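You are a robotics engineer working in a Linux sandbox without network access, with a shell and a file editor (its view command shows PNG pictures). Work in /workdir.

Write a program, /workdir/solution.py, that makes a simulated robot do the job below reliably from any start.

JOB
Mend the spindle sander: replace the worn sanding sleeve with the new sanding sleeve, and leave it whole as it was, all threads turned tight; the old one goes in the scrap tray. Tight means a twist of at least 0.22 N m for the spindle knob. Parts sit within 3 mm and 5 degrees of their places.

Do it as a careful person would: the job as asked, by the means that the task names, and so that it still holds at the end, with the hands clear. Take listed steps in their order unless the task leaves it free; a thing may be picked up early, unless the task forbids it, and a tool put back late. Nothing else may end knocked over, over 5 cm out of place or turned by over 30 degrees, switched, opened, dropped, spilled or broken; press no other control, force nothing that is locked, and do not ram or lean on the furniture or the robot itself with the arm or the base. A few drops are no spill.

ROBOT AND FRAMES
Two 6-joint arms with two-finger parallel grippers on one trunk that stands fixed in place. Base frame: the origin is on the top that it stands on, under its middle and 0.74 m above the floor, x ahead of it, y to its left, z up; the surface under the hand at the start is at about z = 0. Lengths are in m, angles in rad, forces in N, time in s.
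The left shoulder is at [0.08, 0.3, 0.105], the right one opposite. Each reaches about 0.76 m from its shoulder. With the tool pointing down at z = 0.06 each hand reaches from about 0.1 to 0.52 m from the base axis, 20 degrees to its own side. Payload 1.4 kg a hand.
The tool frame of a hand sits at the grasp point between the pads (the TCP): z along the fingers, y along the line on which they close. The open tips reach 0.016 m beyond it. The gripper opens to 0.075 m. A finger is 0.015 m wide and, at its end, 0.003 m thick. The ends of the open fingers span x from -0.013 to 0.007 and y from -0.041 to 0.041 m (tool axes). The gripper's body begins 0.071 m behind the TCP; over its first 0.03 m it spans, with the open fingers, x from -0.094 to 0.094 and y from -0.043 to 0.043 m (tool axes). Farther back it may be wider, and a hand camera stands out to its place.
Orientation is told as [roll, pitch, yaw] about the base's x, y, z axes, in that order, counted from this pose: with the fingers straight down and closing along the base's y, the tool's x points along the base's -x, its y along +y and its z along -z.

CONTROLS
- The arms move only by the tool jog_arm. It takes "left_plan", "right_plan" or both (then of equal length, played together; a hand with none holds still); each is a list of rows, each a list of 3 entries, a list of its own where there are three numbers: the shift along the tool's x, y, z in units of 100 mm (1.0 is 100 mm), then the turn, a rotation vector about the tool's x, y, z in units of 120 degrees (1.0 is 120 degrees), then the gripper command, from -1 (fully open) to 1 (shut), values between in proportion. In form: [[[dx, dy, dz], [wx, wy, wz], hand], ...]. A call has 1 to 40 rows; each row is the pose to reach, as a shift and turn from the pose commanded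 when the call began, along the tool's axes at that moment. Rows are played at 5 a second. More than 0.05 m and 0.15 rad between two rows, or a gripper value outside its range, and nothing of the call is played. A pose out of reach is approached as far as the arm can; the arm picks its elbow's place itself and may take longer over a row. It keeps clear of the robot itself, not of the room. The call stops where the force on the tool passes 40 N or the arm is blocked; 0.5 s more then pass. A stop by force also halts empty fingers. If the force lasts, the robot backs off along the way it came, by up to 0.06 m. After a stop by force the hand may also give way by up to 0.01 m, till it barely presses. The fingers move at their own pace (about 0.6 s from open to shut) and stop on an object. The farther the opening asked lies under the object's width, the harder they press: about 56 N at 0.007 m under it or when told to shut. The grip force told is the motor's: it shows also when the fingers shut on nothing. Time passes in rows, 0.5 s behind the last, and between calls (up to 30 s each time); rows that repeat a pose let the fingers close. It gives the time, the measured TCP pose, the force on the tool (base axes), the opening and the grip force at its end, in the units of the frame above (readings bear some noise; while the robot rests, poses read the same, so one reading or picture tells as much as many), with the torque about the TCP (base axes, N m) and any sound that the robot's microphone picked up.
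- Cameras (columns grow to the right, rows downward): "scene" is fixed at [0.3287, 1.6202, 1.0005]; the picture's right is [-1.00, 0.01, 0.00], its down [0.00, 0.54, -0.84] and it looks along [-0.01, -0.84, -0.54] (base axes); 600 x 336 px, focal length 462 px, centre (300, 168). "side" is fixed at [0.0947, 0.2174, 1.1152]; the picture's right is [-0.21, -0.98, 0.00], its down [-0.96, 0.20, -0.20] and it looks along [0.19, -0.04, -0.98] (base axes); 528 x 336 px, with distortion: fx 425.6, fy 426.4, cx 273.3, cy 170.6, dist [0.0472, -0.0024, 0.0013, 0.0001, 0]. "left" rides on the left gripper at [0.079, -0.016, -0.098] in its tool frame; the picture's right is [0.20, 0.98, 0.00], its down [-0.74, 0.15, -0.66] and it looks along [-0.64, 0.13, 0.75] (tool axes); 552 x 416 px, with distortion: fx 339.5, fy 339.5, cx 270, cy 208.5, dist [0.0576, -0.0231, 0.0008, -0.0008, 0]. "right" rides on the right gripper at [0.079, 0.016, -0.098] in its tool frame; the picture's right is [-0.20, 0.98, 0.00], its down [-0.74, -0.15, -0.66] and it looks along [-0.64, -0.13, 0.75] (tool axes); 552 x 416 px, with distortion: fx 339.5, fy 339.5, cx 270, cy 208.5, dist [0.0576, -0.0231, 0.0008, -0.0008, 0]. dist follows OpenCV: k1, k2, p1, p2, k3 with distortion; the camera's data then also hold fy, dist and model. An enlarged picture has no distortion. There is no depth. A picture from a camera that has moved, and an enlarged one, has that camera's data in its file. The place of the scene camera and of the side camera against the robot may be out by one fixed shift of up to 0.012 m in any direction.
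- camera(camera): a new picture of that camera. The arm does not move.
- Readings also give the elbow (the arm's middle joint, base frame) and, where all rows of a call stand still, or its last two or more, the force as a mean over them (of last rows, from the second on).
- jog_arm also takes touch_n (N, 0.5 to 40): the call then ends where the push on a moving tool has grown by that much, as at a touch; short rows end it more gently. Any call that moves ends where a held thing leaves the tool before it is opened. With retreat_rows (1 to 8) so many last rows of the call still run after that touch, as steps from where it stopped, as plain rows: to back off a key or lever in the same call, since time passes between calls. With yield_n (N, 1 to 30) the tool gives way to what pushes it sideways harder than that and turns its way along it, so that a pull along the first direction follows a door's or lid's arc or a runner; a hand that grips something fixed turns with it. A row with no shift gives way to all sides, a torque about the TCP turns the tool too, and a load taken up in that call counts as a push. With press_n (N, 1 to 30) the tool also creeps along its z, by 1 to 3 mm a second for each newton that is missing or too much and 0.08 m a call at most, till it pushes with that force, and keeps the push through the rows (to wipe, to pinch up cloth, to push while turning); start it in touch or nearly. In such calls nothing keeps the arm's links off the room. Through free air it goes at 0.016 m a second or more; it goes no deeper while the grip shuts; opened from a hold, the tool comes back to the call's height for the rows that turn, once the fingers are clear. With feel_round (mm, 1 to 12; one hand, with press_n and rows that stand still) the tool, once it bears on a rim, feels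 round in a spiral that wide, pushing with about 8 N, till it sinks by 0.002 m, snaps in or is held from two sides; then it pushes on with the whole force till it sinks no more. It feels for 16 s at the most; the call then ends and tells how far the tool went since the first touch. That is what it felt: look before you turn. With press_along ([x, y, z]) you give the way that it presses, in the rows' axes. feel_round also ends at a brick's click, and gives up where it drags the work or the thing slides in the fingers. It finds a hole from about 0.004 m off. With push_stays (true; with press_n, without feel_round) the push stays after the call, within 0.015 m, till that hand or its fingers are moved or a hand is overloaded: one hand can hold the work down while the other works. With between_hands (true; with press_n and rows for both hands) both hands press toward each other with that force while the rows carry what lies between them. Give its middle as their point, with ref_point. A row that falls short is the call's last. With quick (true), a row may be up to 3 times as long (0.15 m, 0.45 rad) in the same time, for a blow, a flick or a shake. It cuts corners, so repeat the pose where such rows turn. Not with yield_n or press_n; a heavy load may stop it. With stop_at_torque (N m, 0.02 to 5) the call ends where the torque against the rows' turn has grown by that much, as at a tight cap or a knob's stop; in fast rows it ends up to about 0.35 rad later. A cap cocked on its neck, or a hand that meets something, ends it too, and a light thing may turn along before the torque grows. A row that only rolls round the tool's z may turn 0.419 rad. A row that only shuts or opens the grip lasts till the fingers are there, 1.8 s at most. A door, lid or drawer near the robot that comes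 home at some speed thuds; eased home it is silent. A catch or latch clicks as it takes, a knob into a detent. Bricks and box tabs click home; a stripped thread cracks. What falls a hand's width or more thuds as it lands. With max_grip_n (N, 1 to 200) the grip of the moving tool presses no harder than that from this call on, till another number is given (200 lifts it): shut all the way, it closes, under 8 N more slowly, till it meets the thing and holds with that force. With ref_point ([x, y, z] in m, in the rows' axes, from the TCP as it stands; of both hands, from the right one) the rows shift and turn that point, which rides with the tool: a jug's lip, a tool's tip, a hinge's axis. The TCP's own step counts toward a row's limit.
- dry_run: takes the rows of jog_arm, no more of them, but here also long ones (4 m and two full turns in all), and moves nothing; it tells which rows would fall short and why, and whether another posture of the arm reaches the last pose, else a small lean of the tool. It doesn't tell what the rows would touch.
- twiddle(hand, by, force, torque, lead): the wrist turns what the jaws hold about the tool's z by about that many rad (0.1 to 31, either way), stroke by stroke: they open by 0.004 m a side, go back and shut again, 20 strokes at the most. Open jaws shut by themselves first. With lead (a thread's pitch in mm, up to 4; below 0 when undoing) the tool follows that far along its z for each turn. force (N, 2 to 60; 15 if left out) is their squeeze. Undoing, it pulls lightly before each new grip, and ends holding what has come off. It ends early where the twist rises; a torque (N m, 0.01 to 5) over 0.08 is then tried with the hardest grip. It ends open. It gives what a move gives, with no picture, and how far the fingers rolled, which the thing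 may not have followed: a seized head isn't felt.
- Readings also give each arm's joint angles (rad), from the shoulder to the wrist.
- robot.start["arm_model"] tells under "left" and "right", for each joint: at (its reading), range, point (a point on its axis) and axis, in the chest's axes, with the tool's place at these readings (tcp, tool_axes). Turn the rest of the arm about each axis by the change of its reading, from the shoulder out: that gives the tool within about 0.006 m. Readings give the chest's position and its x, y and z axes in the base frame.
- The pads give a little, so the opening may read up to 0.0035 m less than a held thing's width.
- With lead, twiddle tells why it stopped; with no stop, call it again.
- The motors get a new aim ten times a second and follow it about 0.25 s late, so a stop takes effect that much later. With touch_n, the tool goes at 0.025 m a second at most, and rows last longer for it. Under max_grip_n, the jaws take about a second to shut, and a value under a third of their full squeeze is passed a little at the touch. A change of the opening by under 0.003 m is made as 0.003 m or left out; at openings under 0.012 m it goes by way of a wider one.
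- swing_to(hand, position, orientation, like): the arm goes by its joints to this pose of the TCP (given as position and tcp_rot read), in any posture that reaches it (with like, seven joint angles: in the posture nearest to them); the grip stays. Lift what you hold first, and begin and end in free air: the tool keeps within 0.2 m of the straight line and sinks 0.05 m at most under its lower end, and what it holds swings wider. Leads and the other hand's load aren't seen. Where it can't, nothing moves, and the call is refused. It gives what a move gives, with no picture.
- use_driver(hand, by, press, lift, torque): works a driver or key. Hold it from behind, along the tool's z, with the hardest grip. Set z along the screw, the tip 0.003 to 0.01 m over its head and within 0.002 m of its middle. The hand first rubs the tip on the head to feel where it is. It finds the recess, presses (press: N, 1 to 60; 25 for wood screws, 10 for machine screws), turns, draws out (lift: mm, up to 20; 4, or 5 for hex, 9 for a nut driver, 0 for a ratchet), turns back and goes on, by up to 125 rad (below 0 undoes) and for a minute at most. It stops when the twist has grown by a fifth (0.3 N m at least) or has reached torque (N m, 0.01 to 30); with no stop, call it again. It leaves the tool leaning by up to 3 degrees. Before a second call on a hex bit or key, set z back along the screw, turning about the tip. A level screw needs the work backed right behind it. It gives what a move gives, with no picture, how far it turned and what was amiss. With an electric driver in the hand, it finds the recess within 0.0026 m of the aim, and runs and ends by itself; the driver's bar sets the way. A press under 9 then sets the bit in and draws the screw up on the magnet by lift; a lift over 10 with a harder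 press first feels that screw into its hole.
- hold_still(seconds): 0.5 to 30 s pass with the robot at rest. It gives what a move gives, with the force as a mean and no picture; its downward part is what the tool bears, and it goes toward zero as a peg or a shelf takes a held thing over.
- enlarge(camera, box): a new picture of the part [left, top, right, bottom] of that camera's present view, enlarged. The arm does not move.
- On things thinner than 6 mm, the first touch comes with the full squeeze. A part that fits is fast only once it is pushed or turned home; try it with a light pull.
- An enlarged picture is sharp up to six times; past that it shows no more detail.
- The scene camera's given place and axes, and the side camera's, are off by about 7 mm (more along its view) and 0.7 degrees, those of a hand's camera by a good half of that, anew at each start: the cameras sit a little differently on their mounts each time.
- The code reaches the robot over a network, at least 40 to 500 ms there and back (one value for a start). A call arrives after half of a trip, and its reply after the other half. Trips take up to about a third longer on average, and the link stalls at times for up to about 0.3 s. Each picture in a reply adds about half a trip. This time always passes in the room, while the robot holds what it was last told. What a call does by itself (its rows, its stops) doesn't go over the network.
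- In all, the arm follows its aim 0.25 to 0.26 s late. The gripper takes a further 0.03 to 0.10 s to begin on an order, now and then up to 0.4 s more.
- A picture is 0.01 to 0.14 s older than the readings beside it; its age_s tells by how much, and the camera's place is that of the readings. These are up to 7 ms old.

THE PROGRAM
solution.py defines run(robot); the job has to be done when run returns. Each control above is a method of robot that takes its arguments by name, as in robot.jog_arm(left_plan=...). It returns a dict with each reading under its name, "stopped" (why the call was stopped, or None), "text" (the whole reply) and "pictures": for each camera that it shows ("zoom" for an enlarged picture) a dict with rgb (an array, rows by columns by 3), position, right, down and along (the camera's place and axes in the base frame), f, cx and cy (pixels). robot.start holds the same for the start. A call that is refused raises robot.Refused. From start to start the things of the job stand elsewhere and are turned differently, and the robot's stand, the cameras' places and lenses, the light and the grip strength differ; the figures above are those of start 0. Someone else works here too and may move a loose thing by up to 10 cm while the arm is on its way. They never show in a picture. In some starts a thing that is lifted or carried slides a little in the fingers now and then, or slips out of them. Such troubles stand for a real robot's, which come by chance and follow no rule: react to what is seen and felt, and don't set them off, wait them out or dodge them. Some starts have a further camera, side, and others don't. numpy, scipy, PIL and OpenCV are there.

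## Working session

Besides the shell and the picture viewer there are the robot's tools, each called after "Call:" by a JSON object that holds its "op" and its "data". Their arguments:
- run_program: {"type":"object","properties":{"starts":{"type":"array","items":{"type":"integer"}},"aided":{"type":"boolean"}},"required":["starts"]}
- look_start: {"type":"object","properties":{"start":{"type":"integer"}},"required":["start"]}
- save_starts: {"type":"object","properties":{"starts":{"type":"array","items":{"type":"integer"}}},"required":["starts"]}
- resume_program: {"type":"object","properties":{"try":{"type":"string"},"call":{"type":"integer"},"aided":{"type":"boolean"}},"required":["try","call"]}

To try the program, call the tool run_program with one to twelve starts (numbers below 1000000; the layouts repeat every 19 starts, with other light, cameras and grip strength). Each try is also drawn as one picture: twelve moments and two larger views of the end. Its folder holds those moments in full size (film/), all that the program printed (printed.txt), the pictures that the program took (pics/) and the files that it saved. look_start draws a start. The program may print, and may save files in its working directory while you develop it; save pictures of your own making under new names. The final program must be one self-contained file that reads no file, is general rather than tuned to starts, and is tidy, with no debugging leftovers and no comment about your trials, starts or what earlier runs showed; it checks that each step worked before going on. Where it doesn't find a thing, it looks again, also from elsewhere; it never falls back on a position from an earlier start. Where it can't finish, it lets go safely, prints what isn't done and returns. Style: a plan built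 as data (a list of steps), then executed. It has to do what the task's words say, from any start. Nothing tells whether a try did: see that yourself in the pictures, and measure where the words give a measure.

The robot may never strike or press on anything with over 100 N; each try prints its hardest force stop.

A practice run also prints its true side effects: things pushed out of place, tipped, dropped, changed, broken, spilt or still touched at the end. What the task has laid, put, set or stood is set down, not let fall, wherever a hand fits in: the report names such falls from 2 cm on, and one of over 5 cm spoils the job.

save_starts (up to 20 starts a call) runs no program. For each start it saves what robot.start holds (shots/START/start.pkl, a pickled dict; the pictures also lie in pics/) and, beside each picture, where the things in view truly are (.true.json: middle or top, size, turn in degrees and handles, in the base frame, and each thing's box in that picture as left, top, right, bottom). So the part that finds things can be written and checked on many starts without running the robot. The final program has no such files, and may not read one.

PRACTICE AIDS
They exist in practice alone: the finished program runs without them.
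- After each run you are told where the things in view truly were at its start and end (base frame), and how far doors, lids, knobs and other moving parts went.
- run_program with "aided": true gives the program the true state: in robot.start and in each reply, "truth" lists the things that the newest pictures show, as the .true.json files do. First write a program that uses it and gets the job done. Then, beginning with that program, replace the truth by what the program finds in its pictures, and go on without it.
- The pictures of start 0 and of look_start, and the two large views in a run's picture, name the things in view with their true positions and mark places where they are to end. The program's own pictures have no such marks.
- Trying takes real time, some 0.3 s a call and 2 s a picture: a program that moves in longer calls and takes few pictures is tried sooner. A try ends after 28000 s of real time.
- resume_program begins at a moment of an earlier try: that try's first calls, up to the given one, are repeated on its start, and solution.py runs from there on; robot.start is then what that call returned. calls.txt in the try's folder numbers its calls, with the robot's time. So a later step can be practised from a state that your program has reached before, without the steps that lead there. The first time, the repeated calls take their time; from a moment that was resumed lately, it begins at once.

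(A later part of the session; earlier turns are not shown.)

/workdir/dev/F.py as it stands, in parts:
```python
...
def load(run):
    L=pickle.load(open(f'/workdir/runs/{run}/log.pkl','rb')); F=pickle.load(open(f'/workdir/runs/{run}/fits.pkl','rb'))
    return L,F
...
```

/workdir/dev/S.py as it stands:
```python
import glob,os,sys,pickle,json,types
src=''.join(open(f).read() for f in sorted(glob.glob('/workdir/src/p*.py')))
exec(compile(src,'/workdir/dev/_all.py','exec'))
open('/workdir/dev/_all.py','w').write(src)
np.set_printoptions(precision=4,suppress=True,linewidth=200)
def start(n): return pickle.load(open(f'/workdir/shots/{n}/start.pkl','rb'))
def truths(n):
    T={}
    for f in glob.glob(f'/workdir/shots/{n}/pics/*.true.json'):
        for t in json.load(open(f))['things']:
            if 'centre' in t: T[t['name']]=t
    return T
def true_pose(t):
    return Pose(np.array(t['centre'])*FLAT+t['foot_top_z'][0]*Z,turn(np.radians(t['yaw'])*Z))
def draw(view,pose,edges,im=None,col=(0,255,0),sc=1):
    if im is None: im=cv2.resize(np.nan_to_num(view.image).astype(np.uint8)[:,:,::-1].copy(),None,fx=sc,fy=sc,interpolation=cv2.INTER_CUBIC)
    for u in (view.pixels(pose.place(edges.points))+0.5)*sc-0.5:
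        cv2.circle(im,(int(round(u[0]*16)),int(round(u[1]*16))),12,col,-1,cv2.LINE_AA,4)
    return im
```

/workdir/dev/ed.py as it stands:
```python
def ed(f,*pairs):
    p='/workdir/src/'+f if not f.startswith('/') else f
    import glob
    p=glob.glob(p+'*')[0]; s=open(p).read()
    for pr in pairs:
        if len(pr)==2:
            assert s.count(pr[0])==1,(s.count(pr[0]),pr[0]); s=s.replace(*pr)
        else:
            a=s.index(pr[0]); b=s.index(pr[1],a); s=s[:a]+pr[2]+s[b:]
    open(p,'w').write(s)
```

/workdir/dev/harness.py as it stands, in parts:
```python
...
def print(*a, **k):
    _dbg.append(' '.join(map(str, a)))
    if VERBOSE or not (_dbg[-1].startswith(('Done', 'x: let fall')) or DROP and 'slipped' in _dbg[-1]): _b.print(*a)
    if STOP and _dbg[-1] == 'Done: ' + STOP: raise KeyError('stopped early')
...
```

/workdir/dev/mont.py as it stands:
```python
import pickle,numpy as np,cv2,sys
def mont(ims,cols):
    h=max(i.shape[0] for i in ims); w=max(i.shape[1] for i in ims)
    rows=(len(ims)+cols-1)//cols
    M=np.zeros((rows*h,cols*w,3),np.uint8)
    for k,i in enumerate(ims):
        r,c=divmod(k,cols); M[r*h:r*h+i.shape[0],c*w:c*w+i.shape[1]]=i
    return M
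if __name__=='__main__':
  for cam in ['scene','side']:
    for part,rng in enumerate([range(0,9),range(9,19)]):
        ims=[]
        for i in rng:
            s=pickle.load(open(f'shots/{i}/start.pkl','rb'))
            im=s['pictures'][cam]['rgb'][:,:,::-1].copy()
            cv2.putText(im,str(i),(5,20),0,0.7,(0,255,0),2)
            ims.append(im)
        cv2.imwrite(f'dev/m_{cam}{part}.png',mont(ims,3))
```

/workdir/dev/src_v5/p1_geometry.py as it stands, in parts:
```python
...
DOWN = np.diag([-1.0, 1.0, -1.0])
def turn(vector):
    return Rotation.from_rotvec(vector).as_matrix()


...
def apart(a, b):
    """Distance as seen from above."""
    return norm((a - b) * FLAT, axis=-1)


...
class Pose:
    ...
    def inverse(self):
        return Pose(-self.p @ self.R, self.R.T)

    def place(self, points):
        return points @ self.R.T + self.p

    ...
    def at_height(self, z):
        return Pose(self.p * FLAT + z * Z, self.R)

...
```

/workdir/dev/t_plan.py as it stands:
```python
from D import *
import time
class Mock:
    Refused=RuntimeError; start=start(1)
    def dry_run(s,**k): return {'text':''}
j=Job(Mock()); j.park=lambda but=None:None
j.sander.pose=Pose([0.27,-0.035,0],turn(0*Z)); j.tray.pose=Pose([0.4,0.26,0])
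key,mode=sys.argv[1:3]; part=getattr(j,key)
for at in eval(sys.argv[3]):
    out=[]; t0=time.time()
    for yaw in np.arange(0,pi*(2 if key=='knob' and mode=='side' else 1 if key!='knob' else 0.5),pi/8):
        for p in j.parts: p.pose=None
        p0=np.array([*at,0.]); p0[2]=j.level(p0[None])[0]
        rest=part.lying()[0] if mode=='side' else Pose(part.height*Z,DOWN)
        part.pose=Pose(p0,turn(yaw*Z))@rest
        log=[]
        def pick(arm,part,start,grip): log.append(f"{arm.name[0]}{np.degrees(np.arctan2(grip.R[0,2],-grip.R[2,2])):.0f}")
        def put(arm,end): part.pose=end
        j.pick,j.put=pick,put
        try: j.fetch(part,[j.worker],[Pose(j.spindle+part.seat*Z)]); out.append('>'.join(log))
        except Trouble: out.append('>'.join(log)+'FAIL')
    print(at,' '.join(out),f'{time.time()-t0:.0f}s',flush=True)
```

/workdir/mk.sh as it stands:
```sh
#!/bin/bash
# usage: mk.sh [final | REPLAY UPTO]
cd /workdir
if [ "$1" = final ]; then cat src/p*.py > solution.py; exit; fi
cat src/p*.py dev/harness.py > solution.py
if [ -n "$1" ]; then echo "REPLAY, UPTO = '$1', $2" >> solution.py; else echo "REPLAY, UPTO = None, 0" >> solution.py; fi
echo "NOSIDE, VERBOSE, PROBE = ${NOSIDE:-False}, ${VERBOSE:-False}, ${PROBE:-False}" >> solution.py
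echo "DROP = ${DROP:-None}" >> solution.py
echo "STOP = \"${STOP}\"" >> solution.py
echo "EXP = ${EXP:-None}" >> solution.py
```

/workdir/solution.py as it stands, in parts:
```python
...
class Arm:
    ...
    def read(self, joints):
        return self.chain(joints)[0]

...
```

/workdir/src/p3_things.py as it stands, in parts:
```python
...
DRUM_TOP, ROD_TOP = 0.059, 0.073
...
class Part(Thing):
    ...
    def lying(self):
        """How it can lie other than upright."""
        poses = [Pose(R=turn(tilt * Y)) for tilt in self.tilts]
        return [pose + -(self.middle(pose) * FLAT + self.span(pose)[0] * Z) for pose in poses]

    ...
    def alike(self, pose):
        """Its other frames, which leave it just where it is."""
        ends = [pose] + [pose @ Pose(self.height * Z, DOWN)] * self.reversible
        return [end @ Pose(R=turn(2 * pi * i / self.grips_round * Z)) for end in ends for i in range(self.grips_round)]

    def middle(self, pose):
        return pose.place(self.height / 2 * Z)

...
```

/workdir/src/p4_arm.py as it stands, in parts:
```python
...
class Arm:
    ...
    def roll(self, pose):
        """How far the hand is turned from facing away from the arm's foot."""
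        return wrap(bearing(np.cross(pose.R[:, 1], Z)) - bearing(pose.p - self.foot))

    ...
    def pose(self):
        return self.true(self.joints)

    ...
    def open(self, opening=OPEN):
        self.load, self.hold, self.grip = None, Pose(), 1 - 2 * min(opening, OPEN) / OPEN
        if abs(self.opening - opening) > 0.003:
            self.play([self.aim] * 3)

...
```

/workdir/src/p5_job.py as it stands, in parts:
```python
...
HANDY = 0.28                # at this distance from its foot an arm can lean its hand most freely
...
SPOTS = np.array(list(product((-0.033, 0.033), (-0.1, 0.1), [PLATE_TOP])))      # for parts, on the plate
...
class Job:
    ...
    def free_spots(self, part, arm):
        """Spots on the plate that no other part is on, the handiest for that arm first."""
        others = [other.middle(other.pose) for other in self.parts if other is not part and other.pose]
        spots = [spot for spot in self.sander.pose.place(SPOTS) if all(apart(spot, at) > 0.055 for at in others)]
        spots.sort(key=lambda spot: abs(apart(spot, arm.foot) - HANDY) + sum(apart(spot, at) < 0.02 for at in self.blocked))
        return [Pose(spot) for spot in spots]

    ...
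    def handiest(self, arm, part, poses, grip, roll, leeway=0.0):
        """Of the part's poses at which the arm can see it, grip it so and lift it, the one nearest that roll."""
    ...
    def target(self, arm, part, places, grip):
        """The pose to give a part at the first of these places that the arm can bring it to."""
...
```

```bash
cd /workdir/dev; export OPENBLAS_NUM_THREADS=1; python - <<'E'
from ed import ed
ed('p5',('''        """Spots on the plate that no other part is on, the handiest for that arm first."""''','''    def tray_spots''',
'''        """Spots on the plate that no other part is on, the handiest for that arm first, and blocked ones last."""
        def cost(spot):
            return abs(apart(spot, arm.foot) - HANDY) + sum(apart(spot, at) < 0.02 for at in self.blocked)

        others = [other.middle(other.pose) for other in self.parts if other is not part and other.pose]
        spots = [spot for spot in self.sander.pose.place(SPOTS) if all(apart(spot, at) > 0.055 for at in others)]
        return [Pose(spot) for spot in sorted(spots, key=cost)]

'''))
E
sed 's#/workdir/src/p\*.py#/workdir/dev/src_v5/p*.py#' S.py > /tmp/S_old.py; mkdir -p /tmp/old; cp D.py mont.py t_plan.py t_lean.py /tmp/old/; cp /tmp/S_old.py /tmp/old/S.py
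P="[(0.2,0.15),(0.35,-0.2),(0.3,0.06),(0.42,-0.3)]"
run(){ python t_lean.py "[((0.27,-0.035),0),((0.272,0.161),0)]"; python t_plan.py knob side "$P"; python t_plan.py knob down "$P"; python t_plan.py new side "$P"; }
(run > /tmp/new.txt 2>&1 & (cd /tmp/old; run > /tmp/old.txt 2>&1); wait); cat /tmp/old.txt; echo; cat /tmp/new.txt
```

```text
(0.27, -0.035) 1.55 0:r-40[f0.9 g25](0) 30:r-40[f0.9 g25](0) 60:r-40[f0.9 g25](0) 90:l-40[f1.0 g25](0) 120:l-40[f1.0 g25](0) 150:l-40[f1.0 g25](0) 180:r-40[f0.9 g25](0) 210:r-40[f0.9 g25](0) 240:r-40[f0.9 g25](0) 270:r-40[f0.9 g25](0) 300:r-40[f0.9 g25](0) 330:r-40[f0.9 g25](0) 2s
(0.27, -0.035) 1.4 0:r-40[f0.9 g28](0) 30:r-40[f0.9 g28](0) 60:l-23[f1.0 g28](0) 90:l-23[f1.0 g28](0) 120:l-23[f1.0 g28](0) 150:r-40[f0.9 g28](0) 180:r23[f0.7 g28] 210:r-23[f1.0 g28] 240:r-23[f1.0 g28] 270:r-23[f1.0 g28] 300:r-40[f0.9 g28](0) 330:l-40[f1.0 g28](0) 2s
(0.27, -0.035) 1.2 0:l90[f0.4 g33](49) 30:l90[f0.4 g33](49) 60:l-11[f1.0 g33](0) 90:l-11[f1.0 g33](0) 120:l-11[f1.0 g33](0) 150:r-40[f0.9 g33](0) 180:r-11[f1.0 g33] 210:r-11[f1.0 g33] 240:r-11[f1.0 g33] 270:r-11[f1.0 g33] 300:r-23[f1.0 g33] 330:r90[f0.4 g33](49) 3s
(0.272, 0.161) 1.55 0:l-40[f1.0 g25](0) 30:l-40[f1.0 g25](0) 60:l90[f0.4 g25](49) 90:l-40[f1.0 g25](0) 120:l-40[f1.0 g25](0) 150:l-40[f1.0 g25](0) 180:l-40[f1.0 g25](0) 210:l-40[f1.0 g25](0) 240:r-40[f0.9 g25](0) 270:l-40[f1.0 g25](0) 300:l-40[f1.0 g25](0) 330:l-40[f1.0 g25](0) 3s
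(0.272, 0.161) 1.4 0:l-40[f1.0 g28](0) 30:l-40[f1.0 g28](0) 60:l90[f0.4 g28](49) 90:l-40[f1.0 g28](0) 120:l-23[f1.0 g28] 150:l-23[f1.0 g28] 180:l-23[f1.0 g28] 210:l-40[f1.0 g28](0) 240:r-23[f1.0 g28](0) 270:r-23[f1.0 g28](0) 300:r-23[f1.0 g28](0) 330:l-40[f1.0 g28](0) 3s
(0.272, 0.161) 1.2 0:r90[f0.4 g33](49) 30:l90[f0.4 g33](49) 60:l-40[f1.0 g33](0) 90:l23[f0.7 g33] 120:l-11[f1.0 g33] 150:l-11[f1.0 g33] 180:l-11[f1.0 g33] 210:l-23[f1.0 g33] 240:l-40[f1.0 g33](0) 270:r-11[f1.0 g33](0) 300:r-11[f1.0 g33](0) 330:FAIL 3s
(0.2, 0.15) r134>r90>r46>r0 r134>r90>r46>r0 r134>r90>r46>r0 l46>r0 l-46>r0 l-46>r0 l-46>r0 l-46>r0 r46>r0 r-46>r0 r-46>r0 r-46>r0 r-46>r0 r-46>r0 r-46>r0 l90>l-46>r0 5s
(0.35, -0.2) r90>r-46>r0 r134>r90>r46>r0 r90>r-46>r0 l-40>r0 l-46>r0 l-46>r0 r-46>r0 r-46>r0 r-46>r0 r90>r-46>r0 r-46>r0 r-46>r0 r46>r0 r90>r-46>r0 r90>r-46>r0 r90>r-46>r0 5s
(0.3, 0.06) r134>r90>r46>r0 r134>r90>r46>r0 r134>r90>r46>r0 l46>r0 l-46>r0 l-46>r0 l-46>r0 r46>r0 r46>r0 r-46>r0 r-46>r0 r-46>r0 r-46>r0 r-46>r0 r46>r0 r90>r-46>r0 6s
(0.42, -0.3) r90>r-46>r0 r90>r-46>r0 r90>r-46>r0 r90>r-46>r0 r90>r-46>r0 r46>r0 r-46>r0 r-46>r0 r-46>r0 r-46>r0 r-46>r0 r46>r0 r90>r-46>r0 r90>r-46>r0 r90>r-46>r0 r90>r-46>r0 6s
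(0.2, 0.15) l180>r180>r180>r134>r90>r46FAIL l180>r180>r180>r134>r90>r46FAIL r180>r180>r134>r90>r46>r0 l180>r180>r180>r134>r90>r46FAIL 4s
(0.35, -0.2) r180>r180>r134>r90>r46>r0 r180>r180>r134>r90>r46>r0 r180>r180>r134>r90>r46>r0 r180>r180>r134>r90>r46>r0 4s
(0.3, 0.06) l180>r180>r180>r134>r90>r46FAIL l180>r180>r180>r134>r90>r46FAIL r180>r180>r134>r90>r46>r0 r180>r180>r134>r90>r46>r0 4s
(0.42, -0.3) r180>r180>r134>r90>r46>r0 r180>r180>r134>r90>r46>r0 r180>r180>r134>r90>r46>r0 r180>r180>r134>r90>r46>r0 3s
(0.2, 0.15) r52 r-43 r-43 r-43 l-43>r0 l-43>r0 l-43>r0 l-43>r0 2s
(0.35, -0.2) r90>r-43 FAIL r-43 r-43 r52 r90>r-43 r90>r-43 r90>r-43 2s
(0.3, 0.06) r52 r-43 r-43 r-43 r-43 r-43 r52 r52 1s
(0.42, -0.3) r-43 r-43 r-43 r52 r90>r-43 r52 r-43 r-43 1s

(0.27, -0.035) 1.55 0:r-40[f0.9 g25](0) 30:r-40[f0.9 g25](0) 60:r-40[f0.9 g25](0) 90:l-40[f1.0 g25](0) 120:l-40[f1.0 g25](0) 150:l-40[f1.0 g25](0) 180:r-40[f0.9 g25](0) 210:r-40[f0.9 g25](0) 240:r-40[f0.9 g25](0) 270:r-40[f0.9 g25](0) 300:r-40[f0.9 g25](0) 330:l-40[f1.0 g25](0) 2s
(0.27, -0.035) 1.4 0:r-40[f0.9 g28](0) 30:FAIL 60:l-40[f1.0 g28](0) 90:l-23[f1.0 g28](0) 120:l-40[f1.0 g28](0) 150:r-40[f0.9 g28](0) 180:r23[f0.7 g28] 210:r-23[f1.0 g28] 240:r-40[f0.9 g28](0) 270:r-23[f1.0 g28] 300:r-40[f0.9 g28](0) 330:FAIL 2s
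(0.27, -0.035) 1.2 0:FAIL 30:FAIL 60:l23[f0.7 g33](0) 90:l-11[f1.0 g33](0) 120:l-23[f1.0 g33](0) 150:r-40[f0.9 g33](0) 180:r-11[f1.0 g33] 210:r-11[f1.0 g33] 240:r-23[f1.0 g33] 270:r-11[f1.0 g33] 300:r-23[f1.0 g33] 330:FAIL 3s
(0.272, 0.161) 1.55 0:l-40[f1.0 g25](0) 30:l-40[f1.0 g25](0) 60:FAIL 90:l-40[f1.0 g25](0) 120:l-40[f1.0 g25](0) 150:l-40[f1.0 g25](0) 180:l-40[f1.0 g25](0) 210:l-40[f1.0 g25](0) 240:r-40[f0.9 g25](0) 270:l-40[f1.0 g25](0) 300:l-40[f1.0 g25](0) 330:l-40[f1.0 g25](0) 3s
(0.272, 0.161) 1.4 0:l-40[f1.0 g28](0) 30:FAIL 60:FAIL 90:l-40[f1.0 g28](0) 120:l-40[f1.0 g28](0) 150:l-23[f1.0 g28] 180:l-23[f1.0 g28] 210:l-40[f1.0 g28](0) 240:r-40[f0.9 g28](0) 270:r-23[f1.0 g28](0) 300:r-40[f0.9 g28](0) 330:FAIL 4s
(0.272, 0.161) 1.2 0:FAIL 30:FAIL 60:l-40[f1.0 g33](0) 90:l23[f0.7 g33] 120:l-23[f1.0 g33] 150:l-11[f1.0 g33] 180:l-11[f1.0 g33] 210:l-23[f1.0 g33] 240:l-40[f1.0 g33](0) 270:r-11[f1.0 g33](0) 300:r23[f0.7 g33](0) 330:FAIL 3s
(0.2, 0.15) r134>r90>r46>r0 r134>r90>r46>r0 r134>r90>r46>r0 l46>r0 l-46>r0 l-46>r0 l-46>r0 l-46>r0 r46>r0 r-46>r0 r-46>r0 r-46>r0 l90>r90>r-46>r0 l90>r90>r-46>r0 r90>r-46>r0 l90>r90>r-46>r0 6s
(0.35, -0.2) r90>r-46>r0 r134>r90>r46>r0 r90>r-46>r0 r90>r-46>r0 r90>r-46>r0 r90>r-46>r0 r90>r-46>r0 r90>r-46>r0 r90>r-46>r0 r90>r-46>r0 r-46>r0 r-46>r0 r46>r0 r90>r-46>r0 r90>r-46>r0 r90>r-46>r0 6s
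(0.3, 0.06) r134>r90>r46>r0 r134>r90>r46>r0 r90>r-46>r0 r90>r-46>r0 l90>l-46>r0 l-46>r0 l-46>r0 r46>r0 r46>r0 r-46>r0 r90>r-46>r0 r90>r-46>r0 l90>r90>r-46>r0 r-46>r0 r46>r0 r90>r-46>r0 7s
(0.42, -0.3) r90>r-46>r0 r90>r-46>r0 r90>r-46>r0 r90>r-46>r0 r90>r-46>r0 r46>r0 r-46>r0 r-46>r0 r-46>r0 r-46>r0 r-46>r0 r46>r0 r90>r-46>r0 r90>r-46>r0 r90>r-46>r0 r90>r-46>r0 5s
(0.2, 0.15) l180>r180>r180>r134>r90>r46FAIL l180>r180>r180>r134>r90>r46FAIL r180>r180>r134>r90>r46>r0 l180>r180>r180>r134>r90>r46FAIL 5s
(0.35, -0.2) r180>r180>r134>r90>r46>r0 r180>r180>r134>r90>r46>r0 r180>r180>r134>r90>r46>r0 r180>r180>r134>r90>r46>r0 4s
(0.3, 0.06) l180>r180>r180>r134>r90>r46FAIL l180>r180>r180>r134>r90>r46FAIL r180>r180>r134>r90>r46>r0 r180>r180>r134>r90>r46>r0 5s
(0.42, -0.3) r180>r180>r134>r90>r46>r0 r180>r180>r134>r90>r46>r0 r180>r180>r134>r90>r46>r0 r180>r180>r134>r90>r46>r0 4s
(0.2, 0.15) r52 r-43 r-43 r-43 l-43>r0 l-43>r0 l-43>r0 l-43>r0 2s
(0.35, -0.2) r90>r-43 FAIL r-43 r-43 r52 r90>r-43 r90>r-43 r90>r-43 2s
(0.3, 0.06) r52 r-43 l52>r0 l-43>r0 l-43>r0 r-43 r52 r52 1s
(0.42, -0.3) r-43 r-43 r-43 r52 r90>r-43 r52 r-43 r-43 1s
```

```bash
cd /workdir/dev; export OPENBLAS_NUM_THREADS=1; cat > t_hit.py <<'E'
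from D import *
for run,calls,sp in (('044_start2006',range(943,952),(0.2724,0.1612)),):
  L=pickle.load(open(f'/workdir/runs/{run}/log.pkl','rb')); F=pickle.load(open(f'/workdir/runs/{run}/fits.pkl','rb'))
  for n in calls:
    r=L[n][2]
    if 'left_position' in r:
        p=Pose(r['left_position'],Rotation.from_euler('xyz',r['left_tcp_rot']).as_matrix()@DOWN)
        print(n,L[n][0],p.p,np.degrees(r['left_tcp_rot']).round(),r['left_wrist_force'],r['left_torque'],r['left_gripper_width'], 'rod top in tool',p.inverse().place(np.array([*sp,ROD_TOP]))*1e3)
E
python t_hit.py; ls ../runs/044_start2006/film | head -20; grep -n "plan\|hold\|lower\|in the way" ../runs/044_start2007/debug.txt | tail -30 | cut -c1-170
```

```text
944 jog_arm [0.2996 0.2543 0.0975] [   2.   41. -103.] [-0.5, 1.9, -0.3] [-0.02, 0.05, 0.02] 0.0445 rod top in tool [-89.1639  -3.6325 -45.214 ]
945 jog_arm [0.2951 0.2563 0.0765] [  -0.   41. -105.] [-0.2, 0.8, -0.6] [0.09, 0.09, 0.01] 0.0445 rod top in tool [-75.7352   1.8568 -61.9054]
947 jog_arm [0.2954 0.2552 0.1038] [   0.   41. -104.] [0.0, 0.1, -1.3] [-0.06, -0.05, 0.01] 0.0445 rod top in tool [-93.1415   1.0558 -40.4621]
948 jog_arm [0.2973 0.2547 0.105 ] [   1.   41. -104.] [-0.5, 0.0, -0.7] [-0.02, 0.03, -0.03] 0.0445 rod top in tool [-93.8677  -1.0071 -39.6751]
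949 jog_arm [0.2985 0.2537 0.1039] [   2.   41. -103.] [1.4, -0.4, 0.9] [-0.03, 0.0, 0.0] 0.0445 rod top in tool [-92.811   -2.5353 -39.6479]
950 jog_arm [0.2973 0.2547 0.075 ] [   1.   41. -104.] [1.4, -1.4, 8.7] [-0.8, 0.36, -0.02] 0.0445 rod top in tool [-74.2438   0.1362 -62.0814]
00_0s.png
01_42s.png
02_81s.png
03_129s.png
04_210s.png
05_338s.png
06_531s.png
07_702s.png
08_865s.png
09_1013s.png
10_1251s.png
11_1510s.png
29:   [55] lower left -1.2 lag [0.2 0.8 0.4] miss [-0.5 -0.1  1.2]
107:   [159] hold [ 1.9 -0.1 22.3] knob share 0.75 n 28 at [ 333.2 -291.3   86.4] tilt 0.3 err [-2.2 -0.  -1.4] yaw -43.0 truetilt 0 z [0.087, 0.115]
108:   [166] lower left 0.6 lag [ 1.6 -1.7  2.1] miss [-0.2  0.2 -0.6]
109:   [169] lower left 10.8 lag [ 0.6 -0.8  6.3] miss [  0.3  -0.7 -10.8]
111:   [175] plan washer right grip [0. 0. 6.] tilt 0 from [ 287.2 -196.8   59. ] roll 0.07 to [ 240.7 -102.4   14. ] roll -0.05
114:   [186] lower left -0.2 lag [ 0.8 -1.   1.1] miss [-0.  -0.   0.2]
125:   [203] plan washer right grip [ 5.1  0.  14. ] tilt 23 from [ 269.7 -213.7   36.7] roll 0.57 to [ 287.2 -196.8   59. ] roll 1.11
126:   [215] lower left -0.0 lag [ 1.7 -0.3  1.1] miss [-0.4  0.1  0. ]
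129:   [222] hold [-5.1 -0.  15.6] washer share 0.95 n 66 at [ 289.8 -193.5  114.8] tilt 5.6 err [-0.7  0.2 -0.2] yaw 15.0 truetilt 7 z [0.112, 0.122]
133:   [237] lower left -0.1 lag [1.3 0.8 1.2] miss [-0.2 -0.1  0.1]
134:   [239] lower left 4.0 lag [ 0.4 -0.4  9.5] miss [ 0.6  0.8 -4. ]
138:   [245] plan washer right grip [0. 0. 6.] tilt 0 from [ 286.9 -197.8   59.1] roll 0.09 to [ 240.7 -102.4   14. ] roll -0.05
141:   [254] lower left 0.7 lag [ 1.  -1.3  2.3] miss [ 0.2  0.4 -0.7]
213:   [360] plan washer: none
214:   [364] plan washer: none
215:   [367] plan washer right grip [-6.  0.  2.] tilt 90 from [ 302.5 -214.3   35.8] roll 1.85 to [ 241.4 -103.8   31.6] roll -1.87
217:   [379] lower left -1.1 lag [ 0.3 -0.3  1. ] miss [0.2 0.4 1.1]
220:   [385] hold [-0.1 -0.1  5.7] washer share 0.87 n 57 at [ 243.2 -103.1  102.3] tilt 49.3 err [-0.6  0.8 -1.3] yaw -159.0 truetilt 49 z [0.082, 0.129]
221:   [388] lower left 35.1 lag [ 1.8 -1.5  9.2] miss [ -1.8   1.  -35.1]
222:x: something is in the way of the washer
223:   [398] lower left -0.6 lag [ 1.  -1.   0.8] miss [0.2 0.  0.6]
224:   [403] lower left 5.4 lag [2.  0.6 8.9] miss [-0.8 -0.7 -5.4]
```

```bash
cd /workdir/dev; export OPENBLAS_NUM_THREADS=1; cat > t_why.py <<'E'
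from D import *
class Mock:
    Refused=RuntimeError; start=start(1)
    def dry_run(s,**k): return {'text':''}
j=Job(Mock()); j.park=lambda but=None:None
part=j.washer
j.sander.pose=Pose([0.27,-0.035,0]); j.tray.pose=Pose([0.4,0.3,0])
j.worn.pose=j.sander.pose.at_height(0.008); j.knob.pose=j.free_spots(j.knob,j.worker)[0]
for tilt,yaw in ((1.2,0),(1.2,0.52),(1.4,0.52),(1.4,-0.52)):
    part.tilts,keep=[tilt],part.tilts; rest=part.lying()[0]; part.tilts=keep
    part.pose=Pose(j.spindle+0.014*Z,turn(yaw*Z))@(rest+(0.0245+0.0234*np.cos(tilt))*X)
    for arm in j.arms:
        for hold in part.holds+eval(sys.argv[1]):
            grip=part.grip(*hold); s=j.handiest(arm,part,part.alike(part.pose),grip,0)
            if s:
                spots=j.free_spots(part,arm)
                ends=[round(np.degrees(np.arccos(r.R[2,2]))) for r in [Pose()]+part.lying() if j.target(arm,part,[sp@r for sp in spots],grip)]
                print(tilt,yaw,arm.name,np.round(hold,3),'roll',round(arm.roll(s@grip),2),'tool tilt',round(np.degrees(np.arccos(-(s@grip).R[2,2]))),ends)
E
python t_why.py "[(0.002,pi/2,0.006),(0.002,1.0,0.013),(0.002,-1.2,0.013),(0.002,1.2,0.013)]"
```

```text
1.2 0 left [ 0.002 -1.     0.013] roll 0.96 tool tilt 54 []
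1.2 0 left [ 0.002 -1.2    0.013] roll 0.96 tool tilt 42 []/workdir/dev/t_why.py:18: RuntimeWarning: invalid value encountered in arccos
  print(tilt,yaw,arm.name,np.round(hold,3),'roll',round(arm.roll(s@grip),2),'tool tilt',round(np.degrees(np.arccos(-(s@grip).R[2,2]))),ends)
Traceback (most recent call last):
  File "/workdir/dev/t_why.py", line 18, in <module>
    print(tilt,yaw,arm.name,np.round(hold,3),'roll',round(arm.roll(s@grip),2),'tool tilt',round(np.degrees(np.arccos(-(s@grip).R[2,2]))),ends)
                                                                                          ~~~~~^^^^^^^^^^^^^^^^^^^^^^^^^^^^^^^^^^^^^^^^^
ValueError: cannot convert float NaN to integer
```

```bash
cd /workdir/dev; export OPENBLAS_NUM_THREADS=1; sed -i 's/np.arccos(-(s@grip).R\[2,2\])/np.arccos(min(1,-(s@grip).R[2,2]))/' t_why.py; python t_why.py "[(0.002,pi/2,0.006),(0.002,1.0,0.013),(0.002,-1.2,0.013),(0.002,1.2,0.013)]"
```

```text
1.2 0 left [ 0.002 -1.     0.013] roll 0.96 tool tilt 54 []
1.2 0 left [ 0.002 -1.2    0.013] roll 0.96 tool tilt 42 []
1.2 0 left [0.002 1.2   0.013] roll 0.94 tool tilt 0 [14, 32, 49, 66, 81]
1.2 0 right [ 0.002 -1.     0.013] roll -0.85 tool tilt 54 []
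1.2 0 right [ 0.002 -1.2    0.013] roll -0.85 tool tilt 42 []
1.2 0 right [0.002 1.2   0.013] roll -0.83 tool tilt 0 [14, 32, 49, 66, 81]
1.2 0.52 left [ 0.002 -1.     0.013] roll -1.7 tool tilt 11 []
1.2 0.52 left [0.002 1.    0.013] roll 1.44 tool tilt 11 [14, 32, 49, 66, 81]
1.2 0.52 left [ 0.002 -1.2    0.013] roll 1.47 tool tilt 42 []
1.2 0.52 left [0.002 1.2   0.013] roll 1.45 tool tilt 0 [14, 32, 49, 66, 81]
1.2 0.52 right [ 0.002 -1.     0.013] roll -0.36 tool tilt 54 []
1.2 0.52 right [ 0.002 -1.2    0.013] roll -0.36 tool tilt 42 []
1.2 0.52 right [0.002 1.2   0.013] roll -0.35 tool tilt 0 [14, 32, 49, 66, 81]
1.4 0.52 left [ 0.002 -1.     0.013] roll -1.7 tool tilt 23 []
1.4 0.52 left [0.002 1.2   0.013] roll 1.45 tool tilt 11 [14, 32, 49, 66, 81]
1.4 0.52 right [ 0.002 -1.     0.013] roll -0.36 tool tilt 42 []
1.4 -0.52 left [ 0.002 -1.     0.013] roll 0.47 tool tilt 42 []
1.4 -0.52 right [ 0.002 -1.     0.013] roll -1.36 tool tilt 42 []
1.4 -0.52 right [0.002 1.    0.013] roll -1.32 tool tilt 23 [14, 32, 49, 66, 81]
1.4 -0.52 right [0.002 1.2   0.013] roll -1.33 tool tilt 11 [14, 32, 49, 66, 81]
```

```bash
cd /workdir/dev; export OPENBLAS_NUM_THREADS=1; python - <<'E'
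from ed import ed
ed('p3',('(-0.4, -0.7, 0.7, -1.0), [0.013])','(-0.4, -0.7, 0.7), [0.013])'))
E
cd ..; EXP="dict(part='washer',r=(0.038,0.046),n=4,attempts=3,after=['lay the knob aside','put the washer back'])" ./mk.sh; python -c "import ast;ast.parse(open('solution.py').read())"
```

```text
(no output)
```

Call:
{"op": "run_program", "data": {"starts": [2001,2003,2006,2007], "aided": true}}

```text
start 2001: the program ran to its end; ended at 766 s after 442 calls; force stops 0; side effects: none; picture: runs/045_start2001/film.png
truly, at the start (base frame, m): new sanding sleeve middle [0.283, -0.355, 0.025], turned -75.0 degrees; spindle washer middle [0.27, -0.135, 0.061], turned -90.0 degrees; spindle knob middle [0.27, -0.135, 0.077], turned -90.0 degrees; worn sanding sleeve middle [0.27, -0.135, 0.033], turned -90.0 degrees; scrap tray top [0.214, 0.207, 0.004], turned -77.0 degrees; wide sanding sleeve middle [0.36, -0.475, 0.025], turned -90.0 degrees; scrap tray middle [0.214, 0.207, 0.02], turned -77.0 degrees; spindle sander leaflet middle [0.687, -0.256, 0.133], turned -89.0 degrees; maple shelf bracket middle [0.698, 0.283, 0.01], turned -82.0 degrees; cherry shelf bracket middle [0.694, -0.565, 0.01], turned -104.0 degrees
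truly, at the end (base frame, m): new sanding sleeve middle [0.283, -0.355, 0.025], turned -75.0 degrees; spindle washer middle [0.284, -0.157, 0.037], turned -142.0 degrees; spindle knob middle [0.304, -0.236, 0.028], turned -33.0 degrees; worn sanding sleeve middle [0.27, -0.135, 0.033], turned -88.0 degrees; scrap tray top [0.214, 0.207, 0.004], turned -77.0 degrees; wide sanding sleeve middle [0.36, -0.475, 0.025], turned -90.0 degrees; scrap tray middle [0.214, 0.207, 0.02], turned -77.0 degrees
x: the washer slipped out of the fingers
EXP r 46 b 106 call 223 -> (-16,46) z 16 tilt 180 found after 9 calls
EXP r 44 b 143 call 288 -> (-40,27) z 16 tilt 180 found after 9 calls
EXP r 43 b -51 call 350 -> (30,-42) z 16 tilt 180 found after 9 calls
EXP r 44 b -47 call 414 -> (14,-22) z 37 tilt 97 found after 12 calls
x: no arm can bring the washer to its place
x: no arm can bring the washer to its place
Not done: x; lay the washer aside; put the worn sleeve in the scrap tray; put the new sleeve on the drum; put the washer back; x; x; x; x
calls 443 pictures 75 cpu 188

start 2003: the program ran to its end; ended at 1164 s after 699 calls; force stops 0; side effects: none; picture: runs/045_start2003/film.png
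truly, at the start (base frame, m): new sanding sleeve middle [0.231, -0.229, 0.025], turned 23.0 degrees; spindle washer middle [0.27, -0.035, 0.061], turned -90.0 degrees; spindle knob middle [0.27, -0.035, 0.077], turned -90.0 degrees; worn sanding sleeve middle [0.27, -0.035, 0.033], turned -90.0 degrees; scrap tray top [0.368, 0.218, 0.004], turned -84.0 degrees; wide sanding sleeve middle [0.36, -0.375, 0.025], turned -90.0 degrees; scrap tray middle [0.368, 0.218, 0.02], turned -84.0 degrees; maple shelf bracket middle [0.698, 0.383, 0.01], turned -82.0 degrees; cherry shelf bracket middle [0.694, -0.465, 0.01], turned -104.0 degrees; spindle sander leaflet middle [0.675, 0.019, 0.133], turned -86.0 degrees
truly, at the end (base frame, m): sanding drum middle [0.27, -0.036, 0.033], turned -91.0 degrees; new sanding sleeve middle [0.271, -0.037, 0.033], turned 59.0 degrees; spindle washer middle [0.255, -0.02, 0.033], turned -136.0 degrees; spindle knob middle [0.303, -0.137, 0.028], turned 170.0 degrees; worn sanding sleeve middle [0.364, 0.218, 0.029], turned -52.0 degrees; scrap tray top [0.368, 0.218, 0.004], turned -84.0 degrees; wide sanding sleeve middle [0.36, -0.375, 0.025], turned -90.0 degrees; scrap tray middle [0.368, 0.218, 0.02], turned -84.0 degrees
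EXP r 46 b -38 call 187 -> (40,-17) z 16 tilt 0 found after 9 calls
EXP r 41 b -29 call 247 -> (55,-22) z 16 tilt 180 found after 9 calls
EXP r 44 b -132 call 311 -> (-28,-42) z 16 tilt 180 found after 9 calls
EXP r 42 b 132 call 376 -> (-42,44) z 16 tilt 180 found after 9 calls
EXP r 41 b 123 call 633 -> (-15,15) z 33 tilt 90 found after 29 calls
x: no arm can bring the washer to its place
x: no arm can bring the washer to its place
Not done: x; x; x; x
calls 700 pictures 110 cpu 262

start 2006: the program ran to its end; ended at 1194 s after 749 calls; force stops 0; side effects: none; picture: runs/045_start2006/film.png
truly, at the start (base frame, m): new sanding sleeve middle [0.178, -0.059, 0.025], turned 95.0 degrees; spindle washer middle [0.27, 0.165, 0.061], turned -90.0 degrees; spindle knob middle [0.27, 0.165, 0.077], turned -90.0 degrees; worn sanding sleeve middle [0.27, 0.165, 0.033], turned -90.0 degrees; scrap tray top [0.421, 0.449, 0.004], turned -82.0 degrees; wide sanding sleeve middle [0.36, -0.175, 0.025], turned -90.0 degrees; scrap tray middle [0.421, 0.449, 0.02], turned -82.0 degrees; spindle sander leaflet middle [0.638, 0.266, 0.133], turned -91.0 degrees; cherry shelf bracket middle [0.694, -0.265, 0.01], turned -104.0 degrees; maple shelf bracket middle [0.698, 0.583, 0.01], turned -82.0 degrees
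truly, at the end (base frame, m): sanding drum middle [0.27, 0.165, 0.033], turned -92.0 degrees; new sanding sleeve middle [0.272, 0.165, 0.033], turned 148.0 degrees; spindle washer middle [0.246, 0.166, 0.037], turned -83.0 degrees; spindle knob middle [0.238, 0.064, 0.028], turned 165.0 degrees; worn sanding sleeve middle [0.418, 0.448, 0.029], turned -25.0 degrees; scrap tray top [0.421, 0.449, 0.004], turned -82.0 degrees; scrap tray middle [0.421, 0.449, 0.02], turned -82.0 degrees; wide sanding sleeve middle [0.36, -0.175, 0.025], turned -90.0 degrees; pull backplate middle [0.309, -0.75, 0.026], turned -90.0 degrees; spindle sander leaflet middle [0.638, 0.266, 0.133], turned -91.0 degrees; hardware board middle [0.335, -0.75, 0.014], turned -90.0 degrees
EXP r 45 b 97 call 186 -> (-17,57) z 16 tilt 180 found after 9 calls
EXP r 46 b 32 call 248 -> (37,24) z 16 tilt 180 found after 9 calls
EXP r 44 b 69 call 313 -> (18,43) z 16 tilt 180 found after 9 calls
EXP r 43 b -125 call 376 -> (-37,-58) z 16 tilt 180 found after 9 calls
EXP r 44 b -121 call 595 -> (-32,-45) z 16 tilt 180 found after 9 calls
EXP r 46 b 174 call 659 -> (-44,6) z 16 tilt 180 found after 9 calls
EXP r 39 b 167 call 727 -> (-24,1) z 37 tilt 94 found after 15 calls
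x: no arm can bring the washer to its place
x: no arm can bring the washer to its place
Not done: x; x
calls 750 pictures 114 cpu 200

start 2007: the program ran to its end; ended at 592 s after 279 calls; force stops 0; side effects: none; picture: runs/045_start2007/film.png
truly, at the start (base frame, m): new sanding sleeve middle [0.43, -0.135, 0.025], turned -46.0 degrees; spindle washer middle [0.286, -0.187, 0.061], turned -45.0 degrees; spindle knob middle [0.286, -0.187, 0.077], turned -45.0 degrees; worn sanding sleeve middle [0.286, -0.187, 0.033], turned -45.0 degrees; scrap tray top [0.245, 0.064, 0.004], turned -77.0 degrees; maple shelf bracket middle [0.294, 0.41, 0.01], turned -37.0 degrees; wide sanding sleeve middle [0.59, -0.364, 0.025], turned -45.0 degrees; scrap tray middle [0.245, 0.064, 0.02], turned -77.0 degrees; spindle sander leaflet middle [0.548, 0.155, 0.133], turned -50.0 degrees
truly, at the end (base frame, m): new sanding sleeve middle [0.43, -0.135, 0.025], turned -46.0 degrees; spindle washer middle [0.304, -0.209, 0.036], turned -103.0 degrees; spindle knob middle [0.336, -0.281, 0.028], turned -44.0 degrees; worn sanding sleeve middle [0.286, -0.186, 0.033], turned -42.0 degrees; scrap tray top [0.245, 0.064, 0.004], turned -77.0 degrees; maple shelf bracket middle [0.294, 0.41, 0.01], turned -37.0 degrees; scrap tray middle [0.245, 0.064, 0.02], turned -77.0 degrees; spindle sander leaflet middle [0.548, 0.155, 0.133], turned -50.0 degrees; wide sanding sleeve middle [0.59, -0.364, 0.025], turned -45.0 degrees
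EXP r 43 b -110 call 194 -> (-15,-20) z 37 tilt 83 found after 9 calls
EXP r 39 b -50 call 260 -> (18,-22) z 36 tilt 75 found after 12 calls
x: no arm can bring the washer to its place
x: no arm can bring the washer to its place
Not done: x; x; x; lay the washer aside; put the worn sleeve in the scrap tray; put the new sleeve on the drum; put the washer back; x; x; x; x
calls 280 pictures 50 cpu 115
```

```bash
cd /workdir; for s in 2001 2003 2006 2007; do echo == $s; grep -v sight runs/045_start$s/debug.txt | grep -v "spindle washer" | tail -16 | cut -c1-170; done
```

```text
== 2001
   [419] search washer share 0.81 n 83 at [ 286.2 -154.9   37.1] tilt 83.3 err [ 0.2 -0.4  0.3] yaw -142.0 truetilt 97 z [0.008, 0.066]
   [422] search washer share 0.28 n 33 at [ 307.6 -205.9   19.1] tilt 15.4 err [ 20.3 -50.4 -15.9] yaw -142.0 truetilt 97 z [0.008, 0.066]
EXP r 44 b -47 call 414 -> (14,-22) z 37 tilt 97 found after 12 calls
   [425] plan washer: none
   [426] plan washer: none
   [426] plan washer: none
x: no arm can bring the washer to its place
   [429] search washer share 0.28 n 24 at [ 291.2 -313.6    9.1] tilt 17.4 err [   3.4 -158.   -25.9] yaw -142.0 truetilt 97 z [0.008, 0.066]
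   [435] search washer share 0.17 n 29 at [ 304.1 -177.8   37.3] tilt 82.3 err [ 18.8 -22.2   0.5] yaw -142.0 truetilt 97 z [0.008, 0.066]
   [438] search washer share 0.18 n 18 at [ 311.4 -208.    35.3] tilt 81.2 err [ 22.9 -50.2  -1.4] yaw -142.0 truetilt 97 z [0.008, 0.066]
   [441] plan washer: none
   [442] plan washer: none
   [442] plan washer: none
x: no arm can bring the washer to its place
Not done: x; lay the washer aside; put the worn sleeve in the scrap tray; put the new sleeve on the drum; put the washer back; x; x; x; x
calls 443 pictures 75 cpu 188
== 2003
   [658] search washer share 0.15 n 27 at [208.2 -21.8   0.8] tilt 0.0 err [-51.9  17.  -30.1] yaw -136.0 truetilt 90 z [0.005, 0.061]
EXP r 41 b 123 call 633 -> (-15,15) z 33 tilt 90 found after 29 calls
   [661] plan washer: none
   [668] plan washer: none
   [669] plan washer: none
x: no arm can bring the washer to its place
   [672] search washer share 0.16 n 26 at [316.7 -18.4  30.4] tilt 48.5 err [56.8 18.8 -1.2] yaw -136.0 truetilt 90 z [0.005, 0.061]
   [678] search washer share 0.12 n 22 at [307.3 -22.4  40.3] tilt 80.3 err [48.8 15.1  7.7] yaw -136.0 truetilt 90 z [0.005, 0.061]
   [681] search washer share 0.23 n 32 at [245.2  13.7  12. ] tilt 0.0 err [-14.9  52.5 -18.9] yaw -136.0 truetilt 90 z [0.005, 0.061]
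   [684] search washer share 0.50 n 39 at [250.   -4.3  41.2] tilt 82.1 err [-12.2  34.1   8.5] yaw -136.0 truetilt 90 z [0.005, 0.061]
   [692] plan washer: none
   [698] plan washer: none
   [699] plan washer: none
x: no arm can bring the washer to its place
Not done: x; x; x; x
calls 700 pictures 110 cpu 262
== 2006
   [723] closed left on washer 0.0451
x: let fall
   [732] search washer share 0.20 n 21 at [231.   64.7  29. ] tilt 29.9 err [-16.2 -97.2  -6.2] yaw -83.0 truetilt 94 z [0.008, 0.065]
   [735] search washer share 0.26 n 21 at [251.9 253.7  36.5] tilt 72.2 err [ 2.1 91.1  0.1] yaw -83.0 truetilt 94 z [0.008, 0.065]
   [738] search washer share 0.85 n 82 at [250.3 162.3  35.3] tilt 85.3 err [ 0.4 -0.1 -1.6] yaw -83.0 truetilt 94 z [0.008, 0.065]
EXP r 39 b 167 call 727 -> (-24,1) z 37 tilt 94 found after 15 calls
   [741] plan washer: none
   [742] plan washer: none
   [742] plan washer: none
x: no arm can bring the washer to its place
   [748] plan washer: none
   [749] plan washer: none
   [749] plan washer: none
x: no arm can bring the washer to its place
Not done: x; x
calls 750 pictures 114 cpu 200
== 2007
x: let fall
   [265] search washer share 0.23 n 32 at [ 252.8 -251.4   21.3] tilt 24.8 err [-51.6 -31.4 -12.8] yaw -103.0 truetilt 75 z [0.008, 0.065]
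   [268] search washer share 0.75 n 79 at [ 303.6 -216.6   35.5] tilt 75.4 err [-0.1  0.9  0.1] yaw -103.0 truetilt 75 z [0.008, 0.065]
   [271] search washer share 0.24 n 32 at [ 352.7 -204.1   34.8] tilt 64.3 err [45.9 15.  -0.3] yaw -103.0 truetilt 75 z [0.008, 0.065]
EXP r 39 b -50 call 260 -> (18,-22) z 36 tilt 75 found after 12 calls
   [271] plan washer: none
   [272] plan washer: none
   [272] plan washer: none
x: no arm can bring the washer to its place
   [275] search washer share 0.23 n 22 at [ 332.3 -284.3   18.2] tilt 14.9 err [ 26.8 -65.3 -15.7] yaw -103.0 truetilt 75 z [0.008, 0.065]
   [278] plan washer: none
   [279] plan washer: none
   [279] plan washer: none
x: no arm can bring the washer to its place
Not done: x; x; x; lay the washer aside; put the worn sleeve in the scrap tray; put the new sleeve on the drum; put the washer back; x; x; x; x
calls 280 pictures 50 cpu 115
```

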